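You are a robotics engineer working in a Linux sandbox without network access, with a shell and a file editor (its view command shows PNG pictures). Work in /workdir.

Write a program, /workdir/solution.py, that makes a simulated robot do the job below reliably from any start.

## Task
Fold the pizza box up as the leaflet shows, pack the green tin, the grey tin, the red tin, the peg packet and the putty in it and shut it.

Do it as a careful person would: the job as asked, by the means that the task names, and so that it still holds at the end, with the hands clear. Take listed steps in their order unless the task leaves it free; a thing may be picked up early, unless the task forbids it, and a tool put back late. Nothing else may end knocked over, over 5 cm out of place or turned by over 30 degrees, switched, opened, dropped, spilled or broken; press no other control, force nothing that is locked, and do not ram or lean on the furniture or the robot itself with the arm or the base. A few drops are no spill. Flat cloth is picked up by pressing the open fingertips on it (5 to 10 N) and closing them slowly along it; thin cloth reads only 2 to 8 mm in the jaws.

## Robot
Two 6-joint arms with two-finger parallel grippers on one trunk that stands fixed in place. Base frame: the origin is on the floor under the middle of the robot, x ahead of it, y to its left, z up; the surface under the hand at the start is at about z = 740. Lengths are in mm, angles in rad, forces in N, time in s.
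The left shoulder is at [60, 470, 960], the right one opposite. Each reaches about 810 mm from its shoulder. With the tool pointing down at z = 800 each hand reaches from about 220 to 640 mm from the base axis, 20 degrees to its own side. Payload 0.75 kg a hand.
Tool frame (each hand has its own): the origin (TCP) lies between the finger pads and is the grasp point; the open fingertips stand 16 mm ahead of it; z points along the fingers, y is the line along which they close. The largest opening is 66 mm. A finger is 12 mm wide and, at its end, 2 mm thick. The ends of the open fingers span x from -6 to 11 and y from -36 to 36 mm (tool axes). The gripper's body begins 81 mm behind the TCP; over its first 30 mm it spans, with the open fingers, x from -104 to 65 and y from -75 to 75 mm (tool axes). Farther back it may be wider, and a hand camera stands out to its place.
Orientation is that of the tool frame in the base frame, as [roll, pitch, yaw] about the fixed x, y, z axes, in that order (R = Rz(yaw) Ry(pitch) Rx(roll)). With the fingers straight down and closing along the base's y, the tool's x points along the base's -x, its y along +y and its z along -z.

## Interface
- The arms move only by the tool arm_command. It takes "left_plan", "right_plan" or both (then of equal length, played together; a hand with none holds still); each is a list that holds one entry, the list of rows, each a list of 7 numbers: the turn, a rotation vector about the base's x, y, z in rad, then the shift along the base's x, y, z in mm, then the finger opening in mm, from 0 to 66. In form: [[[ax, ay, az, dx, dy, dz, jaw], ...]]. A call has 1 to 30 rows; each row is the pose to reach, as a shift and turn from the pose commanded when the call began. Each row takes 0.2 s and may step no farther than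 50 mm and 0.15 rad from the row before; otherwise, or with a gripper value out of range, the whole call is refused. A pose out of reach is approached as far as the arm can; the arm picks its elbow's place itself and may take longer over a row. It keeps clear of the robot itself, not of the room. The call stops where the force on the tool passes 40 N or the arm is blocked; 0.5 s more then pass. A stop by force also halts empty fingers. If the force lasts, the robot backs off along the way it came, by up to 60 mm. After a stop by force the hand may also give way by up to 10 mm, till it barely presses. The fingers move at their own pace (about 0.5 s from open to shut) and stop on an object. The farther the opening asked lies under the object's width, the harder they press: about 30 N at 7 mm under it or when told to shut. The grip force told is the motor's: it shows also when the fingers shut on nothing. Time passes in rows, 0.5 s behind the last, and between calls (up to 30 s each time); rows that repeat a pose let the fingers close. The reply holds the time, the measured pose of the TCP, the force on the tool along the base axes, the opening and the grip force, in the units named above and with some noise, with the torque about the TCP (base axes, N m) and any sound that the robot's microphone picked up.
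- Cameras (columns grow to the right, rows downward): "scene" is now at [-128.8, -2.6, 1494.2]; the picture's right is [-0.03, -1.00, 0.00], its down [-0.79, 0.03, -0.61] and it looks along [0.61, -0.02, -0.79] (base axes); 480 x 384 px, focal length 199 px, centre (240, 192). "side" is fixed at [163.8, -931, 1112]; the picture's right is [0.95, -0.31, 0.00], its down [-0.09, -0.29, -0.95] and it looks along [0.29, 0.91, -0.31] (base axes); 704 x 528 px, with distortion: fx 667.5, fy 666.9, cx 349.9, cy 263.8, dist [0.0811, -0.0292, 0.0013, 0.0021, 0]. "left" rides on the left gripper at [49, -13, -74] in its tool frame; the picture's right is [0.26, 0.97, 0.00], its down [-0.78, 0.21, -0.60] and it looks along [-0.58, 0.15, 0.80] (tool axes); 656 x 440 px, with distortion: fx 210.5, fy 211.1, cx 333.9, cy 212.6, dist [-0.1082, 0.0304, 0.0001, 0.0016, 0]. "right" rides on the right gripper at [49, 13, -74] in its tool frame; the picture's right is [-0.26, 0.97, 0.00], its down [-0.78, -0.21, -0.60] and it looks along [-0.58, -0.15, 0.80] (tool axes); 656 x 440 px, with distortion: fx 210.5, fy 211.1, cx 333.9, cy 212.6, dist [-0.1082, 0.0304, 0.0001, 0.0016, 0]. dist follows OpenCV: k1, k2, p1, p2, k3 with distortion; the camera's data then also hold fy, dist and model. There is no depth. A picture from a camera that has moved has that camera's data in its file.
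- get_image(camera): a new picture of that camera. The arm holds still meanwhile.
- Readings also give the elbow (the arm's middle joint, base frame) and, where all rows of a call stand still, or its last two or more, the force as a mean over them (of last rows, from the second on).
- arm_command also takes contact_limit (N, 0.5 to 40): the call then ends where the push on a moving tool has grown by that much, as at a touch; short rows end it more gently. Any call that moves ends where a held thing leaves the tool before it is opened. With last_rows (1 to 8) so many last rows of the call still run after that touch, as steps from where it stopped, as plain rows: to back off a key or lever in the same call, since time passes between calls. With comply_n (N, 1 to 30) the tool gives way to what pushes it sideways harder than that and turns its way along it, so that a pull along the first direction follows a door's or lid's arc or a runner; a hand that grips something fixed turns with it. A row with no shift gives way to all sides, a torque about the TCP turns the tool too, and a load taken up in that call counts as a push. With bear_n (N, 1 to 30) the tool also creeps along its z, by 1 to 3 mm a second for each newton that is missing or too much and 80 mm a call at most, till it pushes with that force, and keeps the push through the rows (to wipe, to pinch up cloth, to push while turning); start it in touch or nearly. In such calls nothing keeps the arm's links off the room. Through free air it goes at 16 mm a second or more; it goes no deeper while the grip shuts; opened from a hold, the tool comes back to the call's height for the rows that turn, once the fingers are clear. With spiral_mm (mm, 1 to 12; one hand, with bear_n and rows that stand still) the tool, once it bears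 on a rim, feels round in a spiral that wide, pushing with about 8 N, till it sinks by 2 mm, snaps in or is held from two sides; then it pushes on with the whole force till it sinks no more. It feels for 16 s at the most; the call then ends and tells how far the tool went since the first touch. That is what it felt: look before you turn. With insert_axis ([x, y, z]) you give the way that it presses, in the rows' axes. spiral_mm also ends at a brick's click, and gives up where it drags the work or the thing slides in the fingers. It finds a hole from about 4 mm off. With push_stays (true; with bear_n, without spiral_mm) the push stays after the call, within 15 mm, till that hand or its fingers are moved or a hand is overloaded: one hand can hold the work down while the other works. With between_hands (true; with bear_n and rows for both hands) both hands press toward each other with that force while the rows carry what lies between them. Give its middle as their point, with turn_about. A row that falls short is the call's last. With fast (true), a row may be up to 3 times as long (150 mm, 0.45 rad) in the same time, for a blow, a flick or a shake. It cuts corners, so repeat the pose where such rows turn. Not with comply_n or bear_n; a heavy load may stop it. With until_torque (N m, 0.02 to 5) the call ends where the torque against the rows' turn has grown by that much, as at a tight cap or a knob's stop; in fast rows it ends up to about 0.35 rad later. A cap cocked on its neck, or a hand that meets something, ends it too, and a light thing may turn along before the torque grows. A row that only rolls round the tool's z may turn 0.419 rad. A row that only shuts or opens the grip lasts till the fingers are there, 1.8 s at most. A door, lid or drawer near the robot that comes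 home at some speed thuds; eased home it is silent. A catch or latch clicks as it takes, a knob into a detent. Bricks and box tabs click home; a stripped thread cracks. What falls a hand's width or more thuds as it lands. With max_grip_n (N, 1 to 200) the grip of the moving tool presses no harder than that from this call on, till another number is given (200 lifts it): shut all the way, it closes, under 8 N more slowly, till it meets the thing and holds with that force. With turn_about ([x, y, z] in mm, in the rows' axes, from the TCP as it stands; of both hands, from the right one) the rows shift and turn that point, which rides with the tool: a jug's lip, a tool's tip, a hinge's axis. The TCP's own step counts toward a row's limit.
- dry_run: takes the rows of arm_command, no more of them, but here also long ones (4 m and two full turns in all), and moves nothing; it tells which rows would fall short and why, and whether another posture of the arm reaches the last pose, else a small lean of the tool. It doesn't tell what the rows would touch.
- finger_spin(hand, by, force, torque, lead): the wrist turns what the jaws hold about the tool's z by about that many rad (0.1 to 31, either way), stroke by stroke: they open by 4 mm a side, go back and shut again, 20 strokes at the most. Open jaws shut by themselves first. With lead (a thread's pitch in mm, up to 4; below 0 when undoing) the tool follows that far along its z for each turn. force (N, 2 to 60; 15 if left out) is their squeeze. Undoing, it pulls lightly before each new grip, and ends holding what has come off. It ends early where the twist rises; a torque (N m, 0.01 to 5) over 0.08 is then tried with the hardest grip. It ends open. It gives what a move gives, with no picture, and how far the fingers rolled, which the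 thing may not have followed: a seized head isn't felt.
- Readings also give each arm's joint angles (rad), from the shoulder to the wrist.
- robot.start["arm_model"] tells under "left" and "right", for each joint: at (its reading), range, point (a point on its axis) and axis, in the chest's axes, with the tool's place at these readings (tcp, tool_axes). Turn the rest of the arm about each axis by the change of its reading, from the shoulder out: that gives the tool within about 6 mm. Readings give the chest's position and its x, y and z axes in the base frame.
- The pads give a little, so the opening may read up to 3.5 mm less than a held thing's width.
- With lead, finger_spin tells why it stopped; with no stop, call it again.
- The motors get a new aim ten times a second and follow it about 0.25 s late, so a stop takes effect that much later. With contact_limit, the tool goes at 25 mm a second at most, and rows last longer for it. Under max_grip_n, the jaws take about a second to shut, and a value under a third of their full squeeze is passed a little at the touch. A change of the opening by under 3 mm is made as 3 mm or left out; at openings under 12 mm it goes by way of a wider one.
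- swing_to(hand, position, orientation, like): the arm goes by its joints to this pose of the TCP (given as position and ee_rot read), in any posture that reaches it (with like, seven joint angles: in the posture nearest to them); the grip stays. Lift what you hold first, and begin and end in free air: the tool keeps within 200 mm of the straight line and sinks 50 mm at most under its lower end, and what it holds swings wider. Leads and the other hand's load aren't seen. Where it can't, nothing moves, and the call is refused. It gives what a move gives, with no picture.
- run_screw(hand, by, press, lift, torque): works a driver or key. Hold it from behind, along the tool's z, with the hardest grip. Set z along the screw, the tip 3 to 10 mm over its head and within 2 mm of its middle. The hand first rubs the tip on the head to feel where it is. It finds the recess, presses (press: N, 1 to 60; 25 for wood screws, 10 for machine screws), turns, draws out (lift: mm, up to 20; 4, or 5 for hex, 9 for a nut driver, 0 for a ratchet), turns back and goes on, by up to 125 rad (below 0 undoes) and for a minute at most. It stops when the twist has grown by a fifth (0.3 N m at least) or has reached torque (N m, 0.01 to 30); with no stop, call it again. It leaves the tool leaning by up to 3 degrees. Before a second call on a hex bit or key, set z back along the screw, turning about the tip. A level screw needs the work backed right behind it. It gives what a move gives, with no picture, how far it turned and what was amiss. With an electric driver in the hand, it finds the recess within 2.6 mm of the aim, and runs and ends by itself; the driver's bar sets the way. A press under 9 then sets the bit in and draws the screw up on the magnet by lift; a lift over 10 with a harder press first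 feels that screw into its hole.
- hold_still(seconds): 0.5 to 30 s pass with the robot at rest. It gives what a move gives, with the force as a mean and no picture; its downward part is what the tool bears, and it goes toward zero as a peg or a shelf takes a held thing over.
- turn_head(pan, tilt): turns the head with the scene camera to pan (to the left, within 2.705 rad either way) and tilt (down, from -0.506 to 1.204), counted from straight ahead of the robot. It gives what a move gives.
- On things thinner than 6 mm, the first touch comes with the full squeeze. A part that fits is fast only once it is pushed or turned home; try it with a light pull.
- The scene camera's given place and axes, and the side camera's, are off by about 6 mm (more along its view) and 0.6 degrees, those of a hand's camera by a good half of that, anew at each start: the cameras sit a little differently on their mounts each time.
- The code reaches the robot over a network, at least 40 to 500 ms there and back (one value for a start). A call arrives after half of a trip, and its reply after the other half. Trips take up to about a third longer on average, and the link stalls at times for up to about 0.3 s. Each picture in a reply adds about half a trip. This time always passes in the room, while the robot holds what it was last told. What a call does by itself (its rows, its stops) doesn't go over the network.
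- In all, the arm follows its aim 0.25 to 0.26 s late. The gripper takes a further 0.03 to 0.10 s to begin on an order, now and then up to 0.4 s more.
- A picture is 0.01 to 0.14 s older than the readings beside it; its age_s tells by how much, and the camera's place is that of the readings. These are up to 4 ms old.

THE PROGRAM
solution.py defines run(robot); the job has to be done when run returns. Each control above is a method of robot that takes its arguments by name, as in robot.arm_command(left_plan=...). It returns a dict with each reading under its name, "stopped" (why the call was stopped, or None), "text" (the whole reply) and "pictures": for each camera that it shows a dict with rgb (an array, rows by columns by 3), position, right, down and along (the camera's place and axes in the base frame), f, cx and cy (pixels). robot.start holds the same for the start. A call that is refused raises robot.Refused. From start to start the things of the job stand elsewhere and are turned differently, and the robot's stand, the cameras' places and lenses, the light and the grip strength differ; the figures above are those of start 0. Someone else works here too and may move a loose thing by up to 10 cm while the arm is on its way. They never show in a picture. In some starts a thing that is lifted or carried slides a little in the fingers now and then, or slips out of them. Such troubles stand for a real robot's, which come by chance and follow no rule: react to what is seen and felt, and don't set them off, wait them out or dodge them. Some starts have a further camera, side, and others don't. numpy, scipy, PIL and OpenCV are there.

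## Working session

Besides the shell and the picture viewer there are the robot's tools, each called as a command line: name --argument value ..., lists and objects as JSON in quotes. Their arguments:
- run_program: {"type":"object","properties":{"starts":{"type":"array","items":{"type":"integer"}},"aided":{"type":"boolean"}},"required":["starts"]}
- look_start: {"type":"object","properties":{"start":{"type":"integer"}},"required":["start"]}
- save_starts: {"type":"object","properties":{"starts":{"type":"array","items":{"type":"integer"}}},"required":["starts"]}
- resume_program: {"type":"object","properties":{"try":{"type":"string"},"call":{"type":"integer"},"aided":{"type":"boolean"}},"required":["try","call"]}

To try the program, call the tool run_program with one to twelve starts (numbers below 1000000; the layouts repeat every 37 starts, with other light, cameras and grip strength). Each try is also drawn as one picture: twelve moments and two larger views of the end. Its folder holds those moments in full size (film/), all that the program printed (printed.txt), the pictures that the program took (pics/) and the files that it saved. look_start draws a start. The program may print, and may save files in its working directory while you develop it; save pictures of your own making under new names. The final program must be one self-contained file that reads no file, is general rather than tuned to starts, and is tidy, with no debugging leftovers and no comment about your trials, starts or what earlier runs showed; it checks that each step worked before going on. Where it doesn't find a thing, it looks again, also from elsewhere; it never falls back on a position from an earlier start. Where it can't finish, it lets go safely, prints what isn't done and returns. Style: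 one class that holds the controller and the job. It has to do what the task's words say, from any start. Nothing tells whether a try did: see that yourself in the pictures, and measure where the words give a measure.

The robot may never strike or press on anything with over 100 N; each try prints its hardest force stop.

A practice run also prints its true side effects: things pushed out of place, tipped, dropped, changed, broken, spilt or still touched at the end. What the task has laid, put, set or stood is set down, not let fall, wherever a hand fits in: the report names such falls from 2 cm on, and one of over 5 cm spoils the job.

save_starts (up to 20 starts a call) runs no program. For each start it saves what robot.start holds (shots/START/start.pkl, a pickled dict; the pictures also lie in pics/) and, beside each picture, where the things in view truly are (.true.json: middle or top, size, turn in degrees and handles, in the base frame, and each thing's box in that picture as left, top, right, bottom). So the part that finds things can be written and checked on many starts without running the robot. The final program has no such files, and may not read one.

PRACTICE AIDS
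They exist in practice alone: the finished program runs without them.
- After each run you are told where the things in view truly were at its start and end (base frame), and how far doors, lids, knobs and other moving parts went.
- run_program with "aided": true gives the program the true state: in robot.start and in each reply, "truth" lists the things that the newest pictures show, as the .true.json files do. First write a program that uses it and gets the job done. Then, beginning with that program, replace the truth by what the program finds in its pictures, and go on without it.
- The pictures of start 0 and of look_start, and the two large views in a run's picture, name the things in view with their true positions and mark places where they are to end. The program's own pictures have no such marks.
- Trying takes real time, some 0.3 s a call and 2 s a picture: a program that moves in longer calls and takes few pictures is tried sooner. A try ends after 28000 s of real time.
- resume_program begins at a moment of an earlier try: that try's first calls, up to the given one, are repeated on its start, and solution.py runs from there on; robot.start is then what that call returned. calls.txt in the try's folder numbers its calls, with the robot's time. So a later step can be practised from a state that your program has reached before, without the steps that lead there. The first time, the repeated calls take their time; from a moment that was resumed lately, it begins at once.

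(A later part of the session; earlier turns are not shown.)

```bash
cd /workdir && cat src/30_vision.py src/35_things.py
```

```text
    # ------------------------------------------------------------ seeing
    def make_view(self, name, picture):
        colour = cv2.GaussianBlur(np.asarray(picture["rgb"], np.float32), (0, 0), 0.7)
        total = colour.sum(2)
        tan = (colour[..., 0] - colour[..., 2]) / (total + 20)
        limit = np.where(np.abs(tan) < 0.1, 0.4, 0.12) * np.percentile(total, 90)
        dark = (total < limit).astype(np.uint8)
        dark = cv2.dilate(cv2.morphologyEx(dark, cv2.MORPH_OPEN, np.ones((7, 7))), np.ones((7, 7)))
        left, _, right = np.linalg.svd(np.c_[picture["right"], picture["down"], picture["along"]])
        told = pose(left @ right, picture["position"])
        joints = None
        if name in HANDS:
            joints = self.nominal_joints(name, told @ inverse(camera_mount(name)))
        return SimpleNamespace(
            name=name, colour=colour, shade=shades(colour), tan=tan, dark=dark.astype(np.float32),
            told=told, joints=joints, dist=np.array(picture.get("dist", np.zeros(5)), float),
            lens=np.array([[picture["f"], 0, picture["cx"]],
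                           [0, picture.get("fy", picture["f"]), picture["cy"]], [0, 0, 1]], float))

    def look(self, name):
        return self.make_view(name, self.robot.get_image(camera=name)["pictures"][name])

    def camera(self, view):
        """The calibrated pose of the camera when it took this view."""
        error = self.errors[view.name]
        mount = pose(turn(error[-3:]), error[-6:-3])
        if view.name in HANDS:
            return self.tip_at(view.name, view.joints) @ camera_mount(view.name) @ mount
        return view.told @ mount

    def box(self):
        return on_table(self.place)

    def find_blank(self, views):
        """Match the blank's shape against a plan view of card colour; tell how well it fits."""
        cell = 5.0
        grid = plan_grid((-150, -750), (900, 750), cell, CARD)
        x, y = grid[..., 0], grid[..., 1]
        votes, weights = np.zeros_like(x), np.zeros_like(x)
        for view in views:
            pixels, seen = project(view, self.camera(view), grid)
            seen &= (sample(view.dark, pixels) < 0.5) & (x > STAND_X - 40)
            tan = sample(view.tan, pixels)
            table = seen & (x < 620) & (np.abs(y + 100) < 300)
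            if table.sum() > 500:
                white, card = np.percentile(tan[table], [15, 85])
                weight = seen * (0.3 if view.name in HANDS else 1.0)
                votes += weight * np.clip((tan - white) / max(card - white, 0.08) * 4 - 2.6, -1, 1)
                weights += weight
        plan = (votes / np.maximum(weights, 0.5)).astype(np.float32)
        span = np.arange(-84, 85) * cell
        local = np.stack(np.meshgrid(span, span, indexing="ij"), axis=-1)
        inside = on_blank(local).astype(np.float32)
        shape = 2.5 * inside - 1.5 * cv2.dilate(inside, np.ones((13, 13)))
        best = -np.inf
        for degrees in range(-60, 61, 2):
            spin = cv2.getRotationMatrix2D((84, 84), degrees, 1)
            score = cv2.matchTemplate(plan, cv2.warpAffine(shape, spin, shape.shape), cv2.TM_CCORR)
            if score.max() > best:
                best = score.max()
                i, j = np.unravel_index(score.argmax(), score.shape)
                self.place = np.array([x[i + 84, 0], y[0, j + 84], np.radians(degrees)])
        return best / inside.sum()

    def edges(self, view, reach):
        """Points of the box's outline against the table, and where the view shows them."""
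        camera = inverse(self.box()) @ self.camera(view)
        eye, fold = camera[:3, 3], partial(folded, self.angles, RIM.owners)
        points, normals, tangents = fold(RIM.points), fold(RIM.normals, 0), fold(np.cross(UP, RIM.normals), 0)
        out = unit(np.cross(tangents, points - eye))
        out *= np.sign((out * normals).sum(1, keepdims=True))
        probes = cast(eye, points + out * np.reshape((-3, 0.5, 5), (3, 1, 1)))
        hidden = np.any([within(cast(eye, apply(frame, PANELS[name].outline)), probes)
                         for name, frame in panel_frames(self.angles).items()], axis=0)
        flat = RIM.points + CARD / 2 * UP * np.sign((out * np.cross(normals, tangents)).sum(1, keepdims=True))
        pixels, across, seen = image_normals(view, camera, fold(flat), out, tangents)
        seen &= hidden[0] & ~hidden[1] & ~hidden[2] & (sample(view.dark, pixels) < 0.5)
        pixels, across = pixels[seen], across[seen]
        offsets = np.arange(-reach - 3, reach + 3.01, 0.5)
        line = pixels[:, None] + across[:, None] * offsets[:, None]
        tan = sample(view.tan, line)
        white = np.abs(sample(view.shade[..., 2], line + 3 * across[:, None])) < 0.16
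        strength = (tan[:, :-4] - tan[:, 4:]) * (white & (sample(view.dark, line) < 0.5))[:, 2:-2]
        offset, peak = strongest_step(strength, offsets[2:-2], reach)
        good = peak > 0.03
        return SimpleNamespace(view=view, sought=seen.sum(), owners=RIM.owners[seen][good], flat=flat[seen][good],
                               pixels=(pixels + across * offset[:, None])[good], across=across[good])

    def edge_misfit(self, edges, place, points):
        shown = project(edges.view, inverse(on_table(place)) @ self.camera(edges.view), points)[0]
        return ((shown - edges.pixels) * edges.across).sum(1)

    def fingertip_pixels(self, views):
        """The corners of the two open fingertips, which stay dark in all views of a hand."""
        bright = np.percentile([view.colour.max(2) for view in views], 75, axis=0)
        expected = project(views[0], camera_mount(views[0].name), TIP_CORNERS)[0]
        corners = []
        for (column, row), side in zip((expected - 25).astype(int), (-1, 1)):
            patch = cv2.resize(bright[row:row + 50, column:column + 50], None, fx=4, fy=4,
                               interpolation=cv2.INTER_CUBIC)
            dark = patch < np.percentile(patch, [3, 70]).mean()
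            _, labels, stats, _ = cv2.connectedComponentsWithStats(dark.astype(np.uint8))
            ys, xs = np.nonzero(labels == 1 + stats[1:, cv2.CC_STAT_AREA].argmax())
            k = np.argmin(ys + 0.5 * side * xs)
            corners.append([column + (xs[k] - 1.5) / 4, row + (ys[k] - 2.5) / 4])
        return np.array(corners)

    def calibrate(self, views):
        """Fit the arms' and cameras' errors and the blank's place to the blank's rim in all
        views; return for each camera the number of rim points that fit and their share."""
        names = list(self.errors)
        spread = np.concatenate([ARM_SPREAD if n in HANDS else CAMERA_SPREAD for n in names]
                                + [[200, 200, 1]])
        values = np.concatenate([self.errors[n] for n in names] + [self.place])
        ends = np.cumsum([len(self.errors[n]) for n in names])
        *parts, self.place = np.split(values, ends)
        self.errors = dict(zip(names, parts))
        *slots, place_slots = np.split(np.arange(len(values)), ends)
        slots = dict(zip(names, slots))
        prior = np.r_[np.zeros(ends[-1]), self.place]
        own = {hand: [view for view in views if view.name == hand] for hand in HANDS}
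        corners = {hand: self.fingertip_pixels(own[hand]) for hand in HANDS}

        def tip_misfit(view):
            mount = inverse(self.tip_at(view.name, view.joints)) @ self.camera(view)
            return (project(view, mount, TIP_CORNERS)[0] - corners[view.name]).ravel()

        for reach in (30, 20, 12, 7, 4, 3, 3):
            found = [self.edges(view, max(3, reach / 4) if view.name == "scene" else reach) for view in views]
            terms = [(partial(self.edge_misfit, edges, self.place, edges.flat),
                      np.r_[slots[edges.view.name], place_slots], 1.0, reach / 4) for edges in found]
            terms += [(partial(tip_misfit, own[hand][0]), slots[hand], 8.0, reach) for hand in HANDS]
            descend(values, prior, spread * np.sqrt(3 / reach), terms)
        return [((np.abs(term[0]()) < 1.5).sum() + 20) / (edges.sought + 20)
                for edges, term in zip(found, terms) if edges.view.name in HANDS]

    def survey(self):
        """Find the blank, look at it from several postures and calibrate both arms on it."""
        views = [self.look(name) for name in self.errors]
        self.find_blank(views)
        for hand in HANDS:
            self.swing(hand, shifted(self.tip(hand), (0, 0, -30)))
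        stations = (  # v of each hand, then u, height, yaw and leans, mirrored for the right hand
            (110, -230, -10, 190, 0, -12, 10), (190, -120, 40, 130, -80, 0, 25),
            (50, -290, 70, 140, -150, 12, 30), (150, -200, 90, 90, -60, -12, 35),
            (30, -300, 20, 100, 40, -18, 8), (180, -130, -20, 120, -30, 18, 15))
        for v_left, v_right, u, height, yaw, lean_u, lean_v in stations:
            goals = {}
            for (hand, s), v in zip(HANDS.items(), (v_left, v_right)):
                position = apply(self.box(), (u, v, height))
                position[0] = max(position[0], STAND_X + 100)
                goal = self.reachable(hand, pose(tool(s * yaw, lean_u, s * lean_v), position))
                goals[hand] = [stop(position, goal[:3, :3], OPEN)] * 2
            self.move(goals, frame=BASE)
            views += [self.look(hand) for hand in HANDS]
        views += self.overlook() + self.look_from(SEARCH_STATIONS[0])
        self.find_blank(views)
        fits = self.calibrate(views)
        self.dbg(f"calibrated {np.round(np.array(fits) * 100).astype(int)}")
        if min(fits) < 0.3:
            raise Setback("the pictures of the blank disagree")

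    def box_top(self):
        return folded(self.angles, RIM.owners, RIM.points)[:, 2].max()

    def look_from(self, station):
        """A view from each hand. A station gives each its x, y, height, yaw and leans."""
        top = self.box_top()
        goals = {}
        for hand, (x, y, height, *angles) in zip(HANDS, station):
            goal = self.reachable(hand, pose(tool(*angles), (x, y, TABLE_Z + max(height, top + 40))))
            goals[hand] = stop(goal[:3, 3], goal[:3, :3], OPEN)
        self.travel(goals, BASE, linger=True)
        for hand in HANDS:
            if np.linalg.norm(self.lag(hand)) > 4:
                self.swing(hand, self.aim(hand))
        return [self.look(hand) for hand in HANDS]

    def overlook(self):
        return self.look_from(BOX_STATION)

    def fit_box(self, views, moved):
        """Fit the box's place and fold angles to the views: roughly by the card-coloured area,
        then by its outline. Return the share of the outline that fits."""
        grid = plan_grid((STAND_X, -420), (LEAFLET_X, 240), 3.0)
        plans = []
        for view in views:
            pixels, seen = project(view, self.camera(view), grid)
            warmth = sample(view.shade[..., 1] - view.shade[..., 2], pixels)
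            votes = np.clip((warmth - 0.25) / 0.1, -1, 1) * seen * (sample(view.dark, pixels) < 0.5)
            plans.append((self.camera(view)[:3, 3] - TABLE_Z * UP, votes))
        prior = np.r_[self.place, list(self.angles.values())]
        spread = np.r_[30, 30, 0.15, [30 if name in moved else 3 if angle else 0.01
                                      for name, angle in self.angles.items()]]
        free = np.flatnonzero(spread > 0.01)

        def area_score(values):
            frame = shifted(on_table(values), -TABLE_Z * UP)
            panels = [apply(frame @ fold, PANELS[name].outline)
                      for name, fold in panel_frames(dict(zip(PANELS, values[3:]))).items()]
            return (sum(covered(votes, grid, [cast(eye, panel) for panel in panels]) for eye, votes in plans)
                    - 4 * (((values - prior) / spread) ** 2).sum())

        def misfit(edges):
            return self.edge_misfit(edges, values, folded(dict(zip(PANELS, values[3:])), edges.owners, edges.flat))

        steps = np.diag(spread)[[0, 1, 2] + [3 + list(PANELS).index(name) for name in moved]]
        values = climb(area_score, prior.copy(), steps, (0.3, 1, 0.3, 0.1, 0.1))[0]
        for reach in (12, 7, 4, 3):
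            self.place, self.angles = values[:3].copy(), dict(zip(PANELS, values[3:]))
            found = [self.edges(view, reach) for view in views]
            descend(values, prior, spread / 3, [(partial(misfit, edges), free, 1.0, reach / 3) for edges in found])
        self.place, self.angles = values[:3].copy(), dict(zip(PANELS, values[3:]))
        return sum((np.abs(misfit(edges)) < 1.5).sum() for edges in found) / (sum(edges.sought for edges in found) + 10)

    def locate(self, *moved):
        """Measure the box's place and folds; the named creases may be far from what is expected."""
        views, place, angles, fits = self.overlook(), self.place, self.angles, []
        for shift, share in product(GUESSES, (1, 0.5, 0.1) if moved else (1,)):
            self.place, self.angles = place + shift, {**angles, **{name: share * angles[name] for name in moved}}
            fits.append((self.fit_box(views, moved), self.place, self.angles))
            if fits[-1][0] > 0.78:
                break
        fit, self.place, self.angles = max(fits, key=lambda entry: entry[0])
        if fit < 0.5:
            self.place, self.angles = place, angles
            raise Setback("the box doesn't look as it should")

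    def spot(self, name, view, low, high, bonus=0.0):
        """The place within these bounds that looks most like the thing, and how much so (0 to 1)."""
        thing, cell = THINGS[name], 1.25
        grid = plan_grid(np.subtract(low, 50), np.add(high, 50), cell, thing.size[2] - 5 * (not thing.round))
        eye = self.camera(view)[:3, 3]
        pixels, seen = project(view, self.camera(view), grid)
        seen &= unit(eye - grid)[..., 2] > 0.55
        like = sample(likeness(view, name), pixels) * seen
        light, red, blue = (sample(view.shade[..., k], pixels) for k in range(3))
        if thing.round:
            plain = np.abs(light - cv2.GaussianBlur(light, (0, 0), 1.5)) < 0.08
            score = 1.7 * ring_mean(like * plain, cell, -1, 11) * roundness(light, cell, 12.8, 17)
        else:
            like = cv2.morphologyEx(like, cv2.MORPH_CLOSE, np.ones((9, 9)))
            score = ring_mean(like, cell, -1, 21) - 3 * ring_mean(like, cell, 42, 50)
        score -= 1.5 * ring_mean((blue - red > 0.4) & (light > -1.5) & (like < 0.5), cell, 35, 50)
        rank = (score + bonus * (np.linalg.norm(grid - grid.mean((0, 1)), axis=2) < 20))[40:-40, 40:-40]
        best = np.add(np.unravel_index(rank.argmax(), rank.shape), 40)
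        place = np.r_[grid[tuple(best)][:2], 0.0]

        def filled(values):
            top = top_face(name, values)
            corners = cast(eye - TABLE_Z * UP, np.r_[top, top * (1, 1, 0)], grid[0, 0, 2] - TABLE_Z)
            return covered(votes, grid[near], [cv2.convexHull(corners.astype(np.float32))[:, 0]])
        if not thing.round:
            near = tuple(slice(k - 40, k + 41) for k in best)
            votes = (like - 0.45 * seen * (light > -1.7))[near]
            place = max((climb(filled, place + (0, 0, yaw), np.diag([1, 1, 0.06]), (4, 2, 1, 0.4))
                         for yaw in (0, 1, 2)), key=lambda fit: fit[1])[0]
        return place, score[tuple(best)]

    def find(self, *names):
        """Find these things, from further stations where one isn't seen."""
        scores = dict.fromkeys(names, 0.45)
        for station in SEARCH_STATIONS:
            for view, name in product(self.look_from(station), [name for name in names if scores[name] < 0.75]):
                place, score = self.spot(name, view, (STAND_X + 20, -500), (760, 360))
                if score > scores[name]:
                    self.things[name], scores[name] = place, score
            if min(scores.values()) >= 0.75:
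                break
        for name in names:
            if scores[name] == 0.45:
                self.things.pop(name, None)
                raise Setback(f"the {name} is nowhere to be seen")
            self.dbg(f"spot {name} {self.things[name]} {scores[name]:.2f}", thing=name)

    def glance(self, hand, name, expected):
        """Look for a thing with the hand above it; tell whether it lies about as expected."""
        place, score = self.spot(name, self.look(hand), expected[:2] - 110, expected[:2] + 110, 0.2)
        place[2] = expected[2] + (not THINGS[name].round) * ((place[2] - expected[2] + np.pi / 2) % np.pi - np.pi / 2)
        self.things[name] = place if score >= 0.75 else expected
        self.dbg(f"glance {place} {score:.2f}", thing=name)
        if score >= 0.75:
            return np.all(np.abs(place - expected) < (8, 8, 0.25))
        if score > 0.15 and np.hypot(*(place - expected)[:2]) < 18:
            return True  # glare blurs its outline, so the earlier sighting stands
        self.find(name)
        return False

    # ------------------------------------------------------------ getting about
    def here(self, hand):
        """The hand's last waypoint in the box frame."""
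        return carried(inverse(self.box()), self.last_stop(hand))

    def raised(self, hand, height):
        """The hand's last waypoint without its push and at least this high."""
        now = self.here(hand)
        return stop([*now.pose[:2, 3], max(height, now.pose[2, 3])], now.pose[:3, :3], now.jaw)

    def eased(self, hand, waypoint):
        """The waypoint, leant as far as the arm needs to reach it."""
        leant = inverse(self.box()) @ self.reachable(hand, self.box() @ waypoint.pose, 0)
        return stop(leant[:3, 3], leant[:3, :3], waypoint.jaw, waypoint.push)

    def travel(self, goals, frame=None, linger=False):
        """Go up, over the box and down to a waypoint for each hand."""
        height, paths = max(90, self.box_top() + 30), {}
        for hand, goal in goals.items():
            if frame is not None:
                goal = carried(inverse(self.box()) @ frame, goal)
            above = stop([*goal.pose[:2, 3], max(height, goal.pose[2, 3])], goal.pose[:3, :3], goal.jaw)
            paths[hand] = [self.eased(hand, self.raised(hand, height)), self.eased(hand, above)]
            paths[hand] += [goal] * (1 + linger)
        self.move(paths)

    def hold_down(self, hand, spot, rotation, force, brace=(0, 0), **waiting):
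        """Press the box on the table with the shut fingers, braced sideways against the coming
        push. The other hand goes to its waiting place meanwhile."""
        self.travel({hand: stop([*spot, 10], rotation, finger=UP), **waiting})
        self.move({hand: [stop([*spot, CARD - 0.8], rotation, finger=UP),
                          stop([*spot, CARD - 0.8], rotation, 0, [*brace, -force], UP)]}, 25)

    def let_up(self, hand):
        now = self.here(hand)
        self.move({hand: [self.raised(hand, 0), self.raised(hand, now.pose[2, 3] + 8)]}, 40)

    def gap(self, hand):
        return self.reply[hand + "_finger_gap"]

    def let_go(self):
        """Set down what is carried, release what is pinched and draw both hands back."""
        for hand in HANDS:
            self.move({hand: [self.raised(hand, 0)]}, 40)
            now = self.here(hand)
            if self.gap(hand) > now.jaw + 14:
                self.move({hand: [stop([*now.pose[:2, 3], 9], now.pose[:3, :3])]}, 40)
            if self.gap(hand) > now.jaw + 0.8:
                self.grip(hand, min(self.gap(hand) + 20, OPEN))
        paths = {}
        for hand in HANDS:
            now = self.here(hand)
            back = -now.pose[:3, 2] if now.pose[2, 3] > WALL_H + 10 else UP
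            paths[hand] = [stop(now.pose[:3, 3] + 60 * back, now.pose[:3, :3], now.jaw)]
        self.move(paths, 60)

    # ------------------------------------------------------------ carrying things
    def obstacles(self, name, place):
        """Points that a hand must keep clear of when it takes or sets the thing at this place."""
        rim = folded(self.angles, RIM.owners, RIM.points)[::2]
        y, height = (grid.ravel() for grid in np.mgrid[-480:420:20, 0:320:20])
        leaflet = max(LEAFLET_X, place[0] + 35) + LEAFLET_SLOPE * height
        stand = np.linspace((STAND_X, -300, STAND_Z), (STAND_X, 300, STAND_Z), 31)
        return np.vstack([apply(self.box(), rim[rim[:, 2] > 10]), np.c_[leaflet, y, TABLE_Z + height], stand]
                         + [top_face(other, self.things[other]) + TABLE_Z * UP
                            for other in self.things if other != name])

    def awkwardness(self, hand, target, jaw, obstacles, load=None):
        """A cost for how near a pose is to the arm's limits and to the obstacles."""
        slack = self.slack(hand, target)
        room = clearance(target, jaw, obstacles, load) if slack > -0.1 else 0
        return max(0, 15 - 100 * slack, 15 - 400 * slack) + 150 / room if room > 2.5 else np.inf

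    def plan_carry(self, name, targets):
        """The best hand, grip and end pose. A target holds x, y, turn, height and a cost."""
        thing, start = THINGS[name], on_table(self.things[name])
        around, grips = self.obstacles(name, self.things[name]), {}
        turns = product(range(0, 360, 15), [0]) if thing.round else product(range(0, 360, 90), (-10, 0, 10))
        for hand, (yaw, tilt), lean in product(HANDS, turns, range(-50, 51, 5)):
            position = (-np.clip(50 - abs(lean), 3, 10) * sin(lean), 0, 4.5 + TIP_HALF * abs(sin(lean)) + 0.3 * abs(tilt))
            hold = pose(turn_deg(UP, yaw)) @ pose(turn_deg((1, 0, 0), tilt) @ tool(0, lean), position)
            width = thing.size[0 if yaw % 180 else 1]
            cost = (abs(lean) + 1.5 * abs(tilt) + 2.5 * (width - thing.size[1])
                    + self.awkwardness(hand, start @ hold, min(width + 20, OPEN), around))
            if cost < grips.get((hand, width, lean, tilt), (np.inf,))[0]:
                grips[hand, width, lean, tilt] = cost, hold, self.joints_for(hand, start @ hold)[5]
        around, best = self.obstacles(name, WORK_PLACE), SimpleNamespace(cost=np.inf)
        pairs = sorted((grips[key][0] + target[4], key, target) for key, target in product(grips, targets))
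        for least, key, (*place, level, _) in pairs:
            if least + 12 > best.cost:
                break
            hand, width, (_, hold, roll) = *key[:2], grips[key]
            end = shifted(on_table(place) @ hold, (level - 1) * UP)
            cost = least + self.awkwardness(hand, end, width + 14, around, thing.size)
            if cost < best.cost:
                cost += 2 * abs(self.joints_for(hand, end)[5] - roll)
            if cost < best.cost:
                best = SimpleNamespace(cost=cost, hand=hand, hold=hold, width=width, end=end,
                                       place=np.array(place), lean=key[2:])
        if best.cost == np.inf:
            raise Setback(f"no hand gets at the {name}")
        self.dbg(f"plan {name} {self.things[name]} {best.hand} lean {best.lean} w {best.width} to {best.place} cost {best.cost:.0f}")
        return best

    def approach(self, name, targets):
        """Bring a hand over the thing, following it until it lies where it was last seen."""
        for _ in range(5):
            plan, expected = self.plan_carry(name, targets), self.things[name]
            hover = shifted(on_table(expected) @ plan.hold, 42 * UP)
            goals = {hand: stop((340, 330 * s - 60, TABLE_Z + 220), tool(0, 0, 10 * s), OPEN)
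                     for hand, s in HANDS.items()}
            goals[plan.hand] = stop(hover[:3, 3], hover[:3, :3], OPEN)
            self.travel(goals, BASE, linger=True)
            if self.glance(plan.hand, name, expected):
                return plan
        raise Setback(f"the {name} isn't where it seemed to be")

    def way_over(self, name, plan, start):
        """Waypoints that carry the thing as low as the obstacles allow."""
        around = self.obstacles(name, start[:3, 3])
        poses = list(map(self.between(plan.hand, start, plan.end)[0], np.linspace(0, 1, 14)))
        lifts = [next((lift for lift in range(15, 160, 8) if clearance(
            shifted(frame, lift * UP), plan.width, around, THINGS[name].size) > 10), 160) for frame in poses]
        lifts = [min(max(lifts[:k + 2]), max(lifts[max(k - 1, 0):])) for k in range(len(lifts))]
        return [stop(frame[:3, 3] + lift * UP, frame[:3, :3]) for frame, lift in zip(poses, lifts)]

    def carry(self, name, targets):
        """Take the thing to the best of the targets, set it down and see where it lies."""
        plan = self.approach(name, targets)
        hand, start = plan.hand, on_table(self.things.pop(name)) @ plan.hold
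        self.move({hand: [stop(start[:3, 3] + lift * UP, start[:3, :3], min(plan.width + 20, OPEN))
                          for lift in (26, 0)]}, 70, BASE)
        if abs(self.grip(hand, 0) + 1.5 - plan.width) > 4.5:
            self.dbg("missed", hand)
            raise Setback(f"the fingers missed the {name}")
        self.dbg("took", hand)
        self.move({hand: self.way_over(name, plan, start)}, 110, BASE)
        if self.gap(hand) < plan.width - 8:
            raise Setback(f"the {name} slipped from the fingers")
        position, rotation = plan.end[:3, 3], plan.end[:3, :3]
        self.move({hand: [stop(position, rotation)]}, 50, BASE)
        self.dbg("set", hand)
        self.grip(hand, min(plan.width + 14, OPEN))
        self.move({hand: [stop(position + 35 * UP, rotation, min(plan.width + 14, OPEN))]
                   + [stop(position + 65 * UP, rotation, OPEN)] * 2}, 90, BASE)
        self.glance(hand, name, plan.place)

    def vacant(self, name, spot):
        return all(np.hypot(*(place[:2] - spot)) > (THINGS[name].size[0] + THINGS[other].size[0]) / 2 + 12
                   for other, place in self.things.items() if other != name)

    def in_way(self, name, place, margin=8.0):
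        """Whether the blank or a finger will need the room that the thing takes at this place."""
        outline = top_face(name, place)
        points = outline + margin * unit(outline - outline.mean(0))
        local = [apply(inverse(on_table(stage)), points) for stage in np.linspace(self.place, WORK_PLACE, 9)[1:]]
        u, v, _ = local[-1].T
        fingers = (np.abs(u) < 176) & (np.abs(v + 31) < 27) | (np.abs(u) < 40) & (v > 0) & (v < 330)
        return fingers.any() or on_blank(np.array(local)).any()

    def in_box(self, name, place, margin=0.0):
        """Whether the thing at this place lies in the box, clear of where wings and flap go."""
        u, v, _ = apply(inverse(self.box()), top_face(name, place)).T
        return max(np.abs(u).max(), np.abs(v + 6).max()) < 79 - margin

    def remoteness(self, spot):
        """By how much a spot lies beyond the reach of an upright hand."""
        return max(0, min(np.hypot(*(arm.shoulder[:2] - spot)) for arm in self.arms.values()) - 585)

    def parking(self, name, cost=0.0):
        """Targets beside the blank, the cheaper the nearer they are to the thing and to an arm."""
        yaws = np.arange(0, 360, 30) if THINGS[name].round else np.r_[60:121:15, 240:301:15]
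        return [(*spot, yaw, 0.0, cost + 0.4 * self.remoteness(spot) + 0.05 * np.hypot(*(self.things[name][:2] - spot)))
                for spot in PARKING if self.vacant(name, spot)
                for yaw in np.radians(yaws) if not self.in_way(name, (*spot, yaw), 14)]

    def slots(self, name):
        """Targets in the box: the tins belong in a row at the front, the packets behind them."""
        homes, targets = TIN_HOMES if THINGS[name].round else BLOCK_HOMES, []
        for u, v in product(range(-54, 55, 18), range(-64, 45, 12)):
            spot, cost = apply(self.box(), (u, v, 0))[:2], 1.5 * np.linalg.norm(homes - (u, v), axis=1).min()
            if self.vacant(name, spot):
                targets += [(*spot, yaw, CARD, cost) for yaw in self.place[2] + np.radians(np.arange(0, 360, 30))
                            if self.in_box(name, (*spot, yaw), 6)]
        return targets

    def make_room(self):
        """Move the things aside that lie where the blank is to be folded."""
        for _ in range(4):
            self.find(*THINGS)
            blocking = [name for name in THINGS if self.in_way(name, self.things[name])]
            if not blocking:
                return
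            for name in sorted(blocking, key=lambda name: -abs(self.things[name][1])):
                self.carry(name, self.parking(name))
        raise Setback("things still lie in the way")

    def pack(self, name):
        """Put a thing in the box; one that lies far off may first be set down nearer."""
        self.goal = PACK_PLACE
        self.straighten(25, 8)
        if name not in self.things:
            self.find(name)
        for detour in (60, 120, 300, 300):
            place = self.things[name]
            if self.in_box(name, place):
                return
            self.carry(name, self.slots(name) + self.parking(name, detour - 0.5 * self.remoteness(place[:2])))
        raise Setback(f"the {name} isn't in the box")
```

```bash
cd /workdir && cat src/40_job.py src/90_main.py
```

```text
    # ------------------------------------------------------------ folding
    def drag_blank(self):
        """Slide the blank under two fingertips. The wrists lean outward, so that they don't jam."""
        paths = {}
        for hand, spot in zip(HANDS, ((0, 70, 2), (60, -205, 2))):
            track = [apply(on_table(place), spot) for place in np.linspace(self.place, self.goal, 6)]
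            lean = turn_deg(np.cross(UP, track[0] - self.arms[hand].shoulder), 22) @ tool()
            push = 3.5 * unit(track[-1] - track[0]) - 5.5 * UP
            paths[hand] = [stop(point, self.reachable(hand, pose(lean, point))[:3, :3], 0, force, UP)
                           for point, force in [(track[0] + 8 * UP, 0 * UP), (track[0], -4 * UP)]
                           + [(point, push) for point in track]]
        self.travel({hand: path[0] for hand, path in paths.items()}, BASE)
        self.move(paths, 45, BASE)

    def drag_box(self):
        """Slide the box by its front wall."""
        self.travel({"left": stop((0, EAR_V, 14), tool(), 30)})
        self.grip("left", 0)
        self.check_pinch("left", "front wall")
        self.move({"left": [carried(on_table(self.goal), stop((0, EAR_V, 14), tool(), 0, -UP))]}, 45, BASE)
        self.grip("left", 30)

    def straighten(self, shift=15.0, degrees=5.0):
        """Slide the box to its working place, unless it is within these bounds of it."""
        for patience in (1, 1, 1.2, 1.4, 1.6, 2):
            error = (self.goal - self.place) / patience
            if np.hypot(*error[:2]) < shift and abs(error[2]) < np.radians(degrees):
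                return
            (self.drag_box if self.angles["inner"] > 70 else self.drag_blank)()
            self.place = self.place + 0.9 * (self.goal - self.place)
            self.dbg("dragged", "left", "right")
            self.move({hand: [self.raised(hand, 0), self.raised(hand, 20)] for hand in HANDS}, 50)
            self.locate()
        raise Setback("the box doesn't slide into place")

    def begin_fold(self, *creases):
        self.straighten()
        self.loose = creases

    def check_fold(self, name, least):
        """Look at the box, and make sure that a crease stays folded by at least this angle."""
        self.locate(*self.loose)
        if self.angles[name] < least:
            raise Setback(f"the {name} stands at only {self.angles[name]:.0f} degrees")

    def check_pinch(self, hand, name):
        self.dbg("pinch " + name, hand)
        if not 0.8 < self.gap(hand) < 12:
            raise Setback(f"the {name} isn't between the fingers")

    def on_flap(self, crease, out, radius, angle, rotation, jaw=0.0, inward=0.0, onward=0.0, sink=0.0):
        """The outer fingertip on an arc about a crease, pushing toward the crease and along the arc."""
        radial, along = cos(angle) * out + sin(angle) * UP, cos(angle) * UP - sin(angle) * out
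        return stop(crease + radius * radial - sink * UP, rotation, jaw,
                    onward * along - inward * radial, out)

    def on_side(self, s, radius, angle, inward=0.0, onward=0.0, sink=1.0, jaw=OPEN):
        """The outer fingertip on an arc about the foot of the far (s = 1) or near (s = -1) side."""
        rotation = turn_deg(UP, -8 * s) @ tool(90, 6 * s, -32)
        return self.on_flap((s * SIDE_U, -20, 0), s * FAR, radius, angle, rotation, jaw, inward, onward, sink)

    def pry_side(self, s, name):
        """Press a fingertip against the edge of a side that lies flat and lift it by friction,
        so far that it no longer springs back to the table."""
        arc = partial(self.on_side, s)
        force, brace = (25, 6) if s > 0 else (27, -10)
        self.hold_down("left", (-28, 28), tool(-90, -10 * s, 28), force, (brace, 0), right=arc(62, 0, sink=-8))
        self.move({"right": [arc(62, 0, 0, -2), arc(53, 0, 2, -2.5), arc(53, 0, 7, -2.5)]}, 20)
        self.move({"right": [arc(52, 0, 18, -1.5)]})
        self.dbg("loaded", "right", "left")
        self.move({"right": [arc(52, 10, 18, 7)]}, 6)
        self.move({"right": [arc(52, 20, 18, 9.5), arc(52, 31, 17, 9.5)]}, 20)
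        self.dbg("lifted", "right", "left")
        if np.hypot(*self.lag("right")[:2]) > 9:
            raise Setback(f"the fingertip slid off the {name}")
        self.move({"right": [arc(52, 24, 10, 3), arc(52, 14, 2, -1), arc(60, 14), arc(64, 14), arc(62, 0, sink=-4)]}, 60)
        self.let_up("left")

    def fold_side(self, s):
        """Get a fingertip under a side and bend it so far over that it springs back to upright."""
        name, arc = f"{SIDES[s]} side", partial(self.on_side, s)
        self.begin_fold(name)
        start = max(0, self.angles[name] - 18)
        if self.angles[name] < 6:
            self.pry_side(s, name)
        self.hold_down("left", (5 * s, 36), tool(-90 - 20 * s, -12 * s, 28), 27, (9 * s, 0), right=arc(62, start, sink=-8))
        self.move({"right": [arc(62, start, 0, -2), arc(53, start, 1, -2), arc(53, start, 6, -2)]}, 20)
        self.move({"right": [arc(53, max(a, start), n, 3, sink=9) for a, n in ((20, 7), (32, 6), (45, 5), (60, 3), (75, 1))]}, 40)
        self.dbg("75", "right")
        self.move({"right": [arc(43, a, 0, f, jaw=36) for a, f in ((90, 3), (110, 3), (130, 3), (142, 9))]}, 40)
        self.robot.hold_still(seconds=15)
        self.dbg("135", "left", "right")
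        self.move({"right": [arc(43, a, jaw=36) for a in (135, 110, 85, 72)] + [arc(85, 80, jaw=36)]}, 50)
        self.angles[name] = 84
        self.let_up("left")
        self.check_fold(name, 84 if start < 50 else 82)

    def fold_ear(self, s, hand):
        e, other = HANDS[hand], "left" if hand == "right" else "right"
        side = "far" if s > 0 else "near"
        name = f"{side} {'front' if e > 0 else 'back'} ear"
        holder, spot = (tool(0, 0, -27), (-12 * s, -75)) if e > 0 else (tool(), (25 - 25 * s, EAR_V, 10))

        def at(angle, jaw, height=36):
            spin = turn_deg(UP, s * e * angle)
            crease = (s * (SIDE_U + 33 * cos(self.angles[side + " side"])), e * EAR_V, height)
            return stop(crease + spin @ (0, e * 36, 0), spin @ tool(-90 * s * e), jaw)
        self.begin_fold(name)
        if e < 0:
            self.travel({hand: at(-15, 50), other: stop(spot, holder, 36)})
            self.grip(other, 0)
            self.move({other: [stop(spot, holder, 0, (0, 0, -15))]})
        else:
            self.hold_down(other, spot, holder, 20, left=at(-15, 50))
        self.grip(hand, 0)
        self.check_pinch(hand, name)
        self.move({hand: [at(angle, 0) for angle in range(0, 151, 15)]}, 80)
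        self.check_pinch(hand, name)
        self.robot.hold_still(seconds=8)
        self.move({hand: [at(angle, 0) for angle in (130, 110, 90)] + [at(88, 24), at(88, 24, 80)]}, 80)
        self.angles[name] = 85
        if e < 0:
            self.move({other: [self.raised(other, 0)]})
            self.grip(other, 36)
        self.let_up(other)
        self.check_fold(name, 50)

    def fold_front(self):
        """Raise the front wall and fold its inner wall over the ears, down into the box."""
        creased = self.angles["top"] > 30
        self.begin_fold("front")
        ready = self.astride(148, 28, 35) if creased else self.on_front(120, 0, sink=-9, lean=8)
        self.hold_down("right", (-25, -40), tool(0, -5, -38), 26, (0, 2), left=ready)
        if creased:
            for way in ((125, 30, 35), (112, 35, 33), (100, 40, 30), (101, 45, 0, 42)):
                self.move({"left": [self.astride(*way)]}, 40)
                self.dbg("astride", "left")
        else:
            self.lift_front()
            self.crease_front()
        self.move({"left": [self.pliers(64, 34, 52), self.pliers(68, 27, 42),
                            stop((FRONT_U, 86, 16), tool(0, 0, -4), 39, -4 * UP)]}, 30)
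        self.dbg("pliers", "left")
        self.sounds = []
        self.seat_tabs()
        self.let_up("right")
        self.angles.update(front=90, top=80, inner=100)
        self.check_fold("front", 80)

    def on_front(self, radius, angle, inward=0.0, onward=0.0, sink=0.5, lean=35):
        """The outer fingertip on an arc about the foot of the front wall."""
        return self.on_flap((FRONT_U, WALL_V, 0), FRONT, radius, angle, tool(0, 0, lean), 40, inward, onward, sink)

    def astride(self, v, w, lean, jaw=64):
        """The open hand astride the front wall, placed by the fingertip outside the box."""
        return stop((FRONT_U, v, w), tool(0, 0, lean), jaw, finger=FRONT)

    def pliers(self, v, w, jaw, lean=-6):
        """The open hand astride the front wall, with a fingertip pressing on the inner wall."""
        return stop((FRONT_U, v, w), tool(0, 0, lean), jaw, (0, -1.5 * (jaw > 50), -5), -FRONT)

    def lift_front(self):
        """Pry the front up by its edge, get a fingertip under it and crease its foot."""
        arc = self.on_front
        meet = [arc(119, 0, 0, -1, lean=8), arc(110, 0, 3, -1.5, lean=8), arc(110, 0, 6, -1.5, lean=8)]
        self.move({"left": meet}, 20)
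        self.move({"left": [arc(109, 7, 8, 1.2, 0, 8), arc(108, 16, 8, 2, 0, 8), arc(116, 15, lean=8),
                            arc(122, 10, lean=8), arc(119, 0, sink=-4, lean=8)]}, 50)
        self.move({"left": meet}, 20)
        self.dbg("under", "left")
        self.move({"left": [arc(*way) for way in (
            (109, 3, 5, 0.5, 0, 25), (108, 9, 5, 1, 0, 35), (107, 20, 5, 2.5, 1, 35),
            (106, 33, 4, 3.5, 1, 33), (106, 45, 3, 2.5, 1, 30), (106, 60, 2, 2, 1, 28),
            (104, 75, 1, 2, 1, 26), (103, 88, 0, 2, 1, 26))]}, 50)
        self.dbg("90", "left")
        self.move({"left": [arc(107, 70), arc(110, 50), arc(112, 32), arc(125, 28)]}, 70)
        self.dbg("rest", "left")

    def crease_front(self):
        """Pinch the inner wall and crease it, stand the front upright and bend it over the ears."""
        def held(wall, inner, jaw=0.0, reach=35):
            first, second = (cos(angle) * FRONT + sin(angle) * UP for angle in (wall, inner))
            position = (FRONT_U, WALL_V, CARD / 2) + WALL_H * first + reach * second
            return stop(position, tool(0, 0, 90 - inner), jaw)

        def over(angle, jaw, onward):
            return self.on_flap((FRONT_U, EAR_V, WALL_H + CARD / 2), FRONT, 33, 90 + angle,
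                                tool(0, 0, angle / 5), jaw, 0, onward)
        self.move({"left": [held(35, 44, 50, 72), held(35, 44, 50)]}, 60)
        if self.grip("left", 0) < 0.8:  # a fingertip can catch in the gap beside the table
            self.goal = np.maximum(self.goal - (3, 12, 0), WORK_PLACE - (9, 36, 0))
        self.check_pinch("left", "inner wall")
        self.move({"left": [held(45, inner) for inner in (65, 85, 102)]}, 60)
        self.dbg("creased", "left")
        self.move({"left": [held(wall, 102) for wall in (60, 75, 89)]}, 50)
        self.dbg("up", "left")
        for angle, force in ((15, 1), (35, 3), (60, 5), (85, 5)):
            self.move({"left": [over(angle, 30, force)]}, 40)
            self.dbg("over %d" % angle, "left")
        self.move({"left": [over(85, 0, 5), self.pliers(58, 57, 0, -7), self.pliers(58, 57, 64, -7)]}, 30)
        self.dbg("open", "left")
        self.move({"left": [self.pliers(59, 45, 60)]}, 30)

    def seat_tabs(self):
        """Squeeze the double wall, lifting it where the tabs jam on the floor. Then lean the
        hand, so that one finger draws the tabs down into their slots."""
        self.grip("left", 0)
        for height in (17, 20, 23):
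            if self.gap("left") > 11:
                self.dbg("jammed", "left")
                self.move({"left": [stop((FRONT_U, 90, height), tool(0, 0, -4), 0, 2 * UP)]}, 30)
        for lean in (-7, -12, -16):
            self.dbg("squeezed", "left")
            if self.sounds.count("click") < 2:
                self.move({"left": [stop((FRONT_U, 92, 14), tool(0, 0, lean), 0, -4 * UP)]}, 30)
        self.grip("left", 30)
        self.move({"left": [stop((FRONT_U, EAR_V, w), tool(), jaw) for w, jaw in ((15, 34), (80, OPEN), (110, OPEN))]}, 60)

    def lock_front(self):
        def press(height, force=0.0):
            return stop((0, EAR_V - 1, height), tool(-90), OPEN, (0, 0, -force))
        if "click" not in self.sounds:
            self.travel({"left": stop((FRONT_U, 90, 18), tool(), 39)})
            self.seat_tabs()
        self.travel({"left": press(WALL_H + 10)})
        self.move({"left": [press(WALL_H + 2), press(WALL_H + 2, 27)]}, 30)
        self.robot.hold_still(seconds=6)
        self.dbg("pressed", "left")
        self.let_up("left")
        self.angles.update(top=90, inner=90)
        if "click" not in self.sounds:
            raise Setback("the tabs haven't clicked home")

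    def on_panel(self, name, point, rotation, jaw=0.0, push=(0, 0, 0), **angles):
        """A waypoint given on the flat blank, carried along with a panel as it is folded."""
        return carried(panel_frames({**self.angles, **angles})[name], stop(point, rotation, jaw, push))

    def raise_back(self):
        def on_wall(tilt, jaw=0.0):
            tip = about(turn_deg((-1, 0, 0), tilt), np.array([0, WALL_V, 0]))
            return carried(tip, stop((0, EAR_V, 14), tool(), jaw))

        def on_end(back, lean, jaw=0.0, depth=28):
            held = self.on_panel("flap", (0, depth - FLAP_END_V, CARD / 2), DOWN, back=back, lid=0, flap=0)
            return stop(held.pose[:3, 3], tool(0, 0, -lean), jaw)
        self.begin_fold("back", "lid")
        self.travel({"left": on_wall(0, 36), "right": on_end(12, 60, OPEN, -45)})
        self.grip("left", 0)
        for tilt in (6, 10, 14):
            self.move({"left": [on_wall(tilt)]}, 30)
            self.dbg("tilted", "left")
        self.move({"right": [on_end(14, 60, OPEN)]}, 80)
        self.dbg("round", "right")
        self.grip("right", 14)
        self.move({"left": [on_wall(0)]}, 30)
        self.grip("left", 36)
        self.dbg("down", "left", "right")
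        self.hold_floor()
        self.move({"right": [on_end(26, 62, 14)]}, 60)
        self.grip("right", 0)
        self.check_pinch("right", "flap")
        for back in (40, 55, 70, 88):
            self.move({"right": [on_end(back - 7, 97 - back), on_end(back, 90 - back)]}, 80)
            self.dbg("up", "right")
        self.robot.hold_still(seconds=8)
        self.move({"right": [on_end(back, 90 - back) for back in range(82, 51, -6)]}, 80)
        self.grip("right", 50)
        self.move({"right": [on_end(52, 38, 50, -20)]}, 80)
        self.angles.update(back=29, lid=-3, flap=-1)
        self.let_up("left")
        self.check_fold("back", 12)

    def hold_floor(self, **waiting):
        """Press the floor down with the left hand, clear of the back wall and the lid."""
        self.hold_down("left", (0, -35), tool(-90, 0, 25), 27, **waiting)

    def fold_wing(self, s):
        name = "far wing" if s > 0 else "near wing"
        rotation = turn_deg(UP, 4 + 18 * s) @ tool(90 + 90 * s, 0, -90)

        def pinch(angle, jaw=0.0, v=-297):
            return self.on_panel(name, (s * (WING_U + 37.5 - s / 2), v, CARD / 2), rotation, jaw,
                                 (0, -2 * (jaw == 0), 0), **{name: angle})
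        self.begin_fold(name, "back", "flap")
        start = self.angles[name]
        end = 158 if start < 70 else np.clip(158 + (92 - start) / SPRING_BACK, 158, 170)
        self.hold_floor(right=pinch(start, OPEN, -400))
        self.move({"right": [pinch(start, OPEN)]})
        self.grip("right", 0)
        self.check_pinch("right", name)
        self.move({"right": [pinch(angle) for angle in np.linspace(start, end, 14)]}, 70)
        self.dbg("turned", "right")
        self.robot.hold_still(seconds=10)
        self.move({"right": [pinch(angle) for angle in (135, 120, 105, 90)]}, 70)
        self.grip("right", 24)
        self.move({"right": [pinch(90, 24, -400)]})
        self.angles[name] = 89
        self.let_up("left")
        self.check_fold(name, 88.5 if start < 70 else 86)

    def fold_flap(self):
        def pinch(flap, jaw=0.0, depth=27):
            return self.on_panel("flap", (0, depth - FLAP_END_V, CARD / 2), tool(0, 0, -90), jaw, flap=flap)
        self.begin_fold("flap", "back")
        self.hold_floor(right=pinch(0, OPEN, -30))
        self.move({"right": [pinch(0, OPEN)]})
        self.grip("right", 0)
        self.check_pinch("right", "flap")
        self.move({"right": [pinch(flap) for flap in range(0, 121, 12)]}, 70)
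        self.dbg("turned", "right")
        self.robot.hold_still(seconds=8)
        self.move({"right": [pinch(flap) for flap in (105, 90, 72)]}, 70)
        self.grip("right", 40)
        self.move({"right": [pinch(72, 40, -40)]})
        self.angles["flap"] = 70
        self.let_up("left")
        self.check_fold("flap", 45)

    def shut(self):
        def behind(back, lid, reach, lean, jaw=0.0, force=0.0, gap=0.0):
            touch = self.on_panel("lid", (0, -TOP_V - reach, -gap), DOWN, 0, (0, 0, force), back=back, lid=lid)
            return stop(touch.pose[:3, 3], tool(0, 0, -lean), jaw, touch.push, (0, 1, 0))

        def tuck(lid, flap, force=0.0):
            touch = self.on_panel("flap", (0, -FLAP_V - 26, 0), DOWN, 0, (0, 0, force), back=90, lid=lid, flap=flap)
            return stop(touch.pose[:3, 3], tool(0, 0, 50), 0, touch.push)

        def hook(v, w, force=0.0, jaw=20):
            return stop((0, v, w), tool(0, 0, 45), jaw, (0, 0, -force), (0, -1, 0))
        self.locate()
        self.begin_fold("lid", "back")
        back, lid = self.angles["back"], self.angles["lid"]
        self.travel({"left": hook(81, 62, jaw=36), "right": behind(back, lid, 215, 60, gap=20)})
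        self.move({"left": [hook(82, 50, 0, 36), hook(84.5, 49, 2), hook(84.5, 49, 7)]}, 30)
        self.move({"right": [behind(back, lid, 165, 60, gap=20)]}, 80)
        rise = [(40, 0, 165, 62), (55, 0, 160, 62), (70, 0, 130, 58), (86, 0, 58, 50, OPEN, 1), (90, 15, 58, 45, OPEN, 5),
                (90, 30, 58, 38, OPEN, 5), (90, 45, 58, 34, OPEN, 5), (90, 56, 58, 33, OPEN, 4)]
        rise = [behind(max(a, back), max(b, lid), *rest) for a, b, *rest in rise]
        self.move({"right": rise}, 50)
        self.dbg("up", "left", "right")
        if self.lag("right")[1] < -7:
            self.move({"right": rise[::-1]}, 50)
            self.angles.update(back=50, lid=20)
            raise Setback("a wing catches on the side")
        self.move({"left": [hook(84.5, 50, 0, 24), hook(90, 62, 0, 24), hook(128, 70, 0, 0), hook(122, 135, 0, 0)]}, 60)
        self.dbg("left away", "right")
        self.move({"right": [behind(90, 67, 58, 33, OPEN, 2)]}, 30)
        self.dbg("down", "right")
        for args in ((67, 60), (67, 75, 1), (67, 95, 2), (67, 118, 4)):
            self.move({"left": [tuck(*args)]}, 40)
            self.dbg("tuck", "left", "right")
        for lid, flap in ((74, 114), (81, 108)):
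            self.move({"left": [tuck(lid, flap, 4)], "right": [behind(90, lid, 58, 31, OPEN, 8)]}, 30)
            self.dbg("in", "left", "right")
        self.move({"left": [stop((0, 130, 80), tool(0, 0, 50))]}, 40)
        self.dbg("left away", "right")
        self.move({"right": [behind(90, 91, 58, 30, OPEN, 12)]}, 30)
        self.dbg("home", "right")
        self.robot.hold_still(seconds=10)
        self.dbg("home", "right")
        self.let_up("right")
        self.move({"right": [self.raised("right", 130)]})
        self.dbg("free", "right")
        self.angles.update(back=88, lid=93, flap=87)
        self.check_fold("lid", 85)

    # ------------------------------------------------------------ the job
    def lay_out(self):
        self.make_room()
        self.locate()
        self.straighten(8, 2)
        self.make_room()

    def steps(self):
        steps = [("finding the blank", self.survey), ("laying the blank out", self.lay_out)]
        sides = (("far", 1), ("near", -1))
        steps += [(f"the {side} side", partial(self.fold_side, s)) for side, s in sides]
        steps += [(f"the {side} front ear", partial(self.fold_ear, s, "left")) for side, s in sides]
        steps += [("the front wall", self.fold_front), ("locking the front wall", self.lock_front)]
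        steps += [(f"the {side} back ear", partial(self.fold_ear, s, "right")) for side, s in sides]
        steps += [("the back wall", self.raise_back)]
        steps += [(f"the {side} wing", partial(self.fold_wing, s)) for side, s in sides]
        steps += [("the flap", self.fold_flap)]
        steps += [(f"packing the {name}", partial(self.pack, name)) for name in THINGS]
        return steps + [("shutting the lid", self.shut)]

    def attempt(self, title, step, tries=6):
        for arm in self.arms.values():
            arm.most_push = MOST_PUSH
        for retry in range(tries):
            try:
                if retry and step != self.survey:
                    self.locate(*self.loose)
                self.loose = ()
                step()
                return True
            except (Setback, self.robot.Refused) as trouble:
                print(f"Trouble with {title}: {trouble}")
                with suppress(Setback, self.robot.Refused):
                    self.let_go()
        return False

    def run(self):
        steps = self.steps()
        while steps and self.attempt(*steps[0]):
            steps.pop(0)
        print("Not done: " + ", ".join(title for title, _ in steps) if steps else "The box is packed and shut.")

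def run(robot):
    PizzaBoxJob(robot).run()
```

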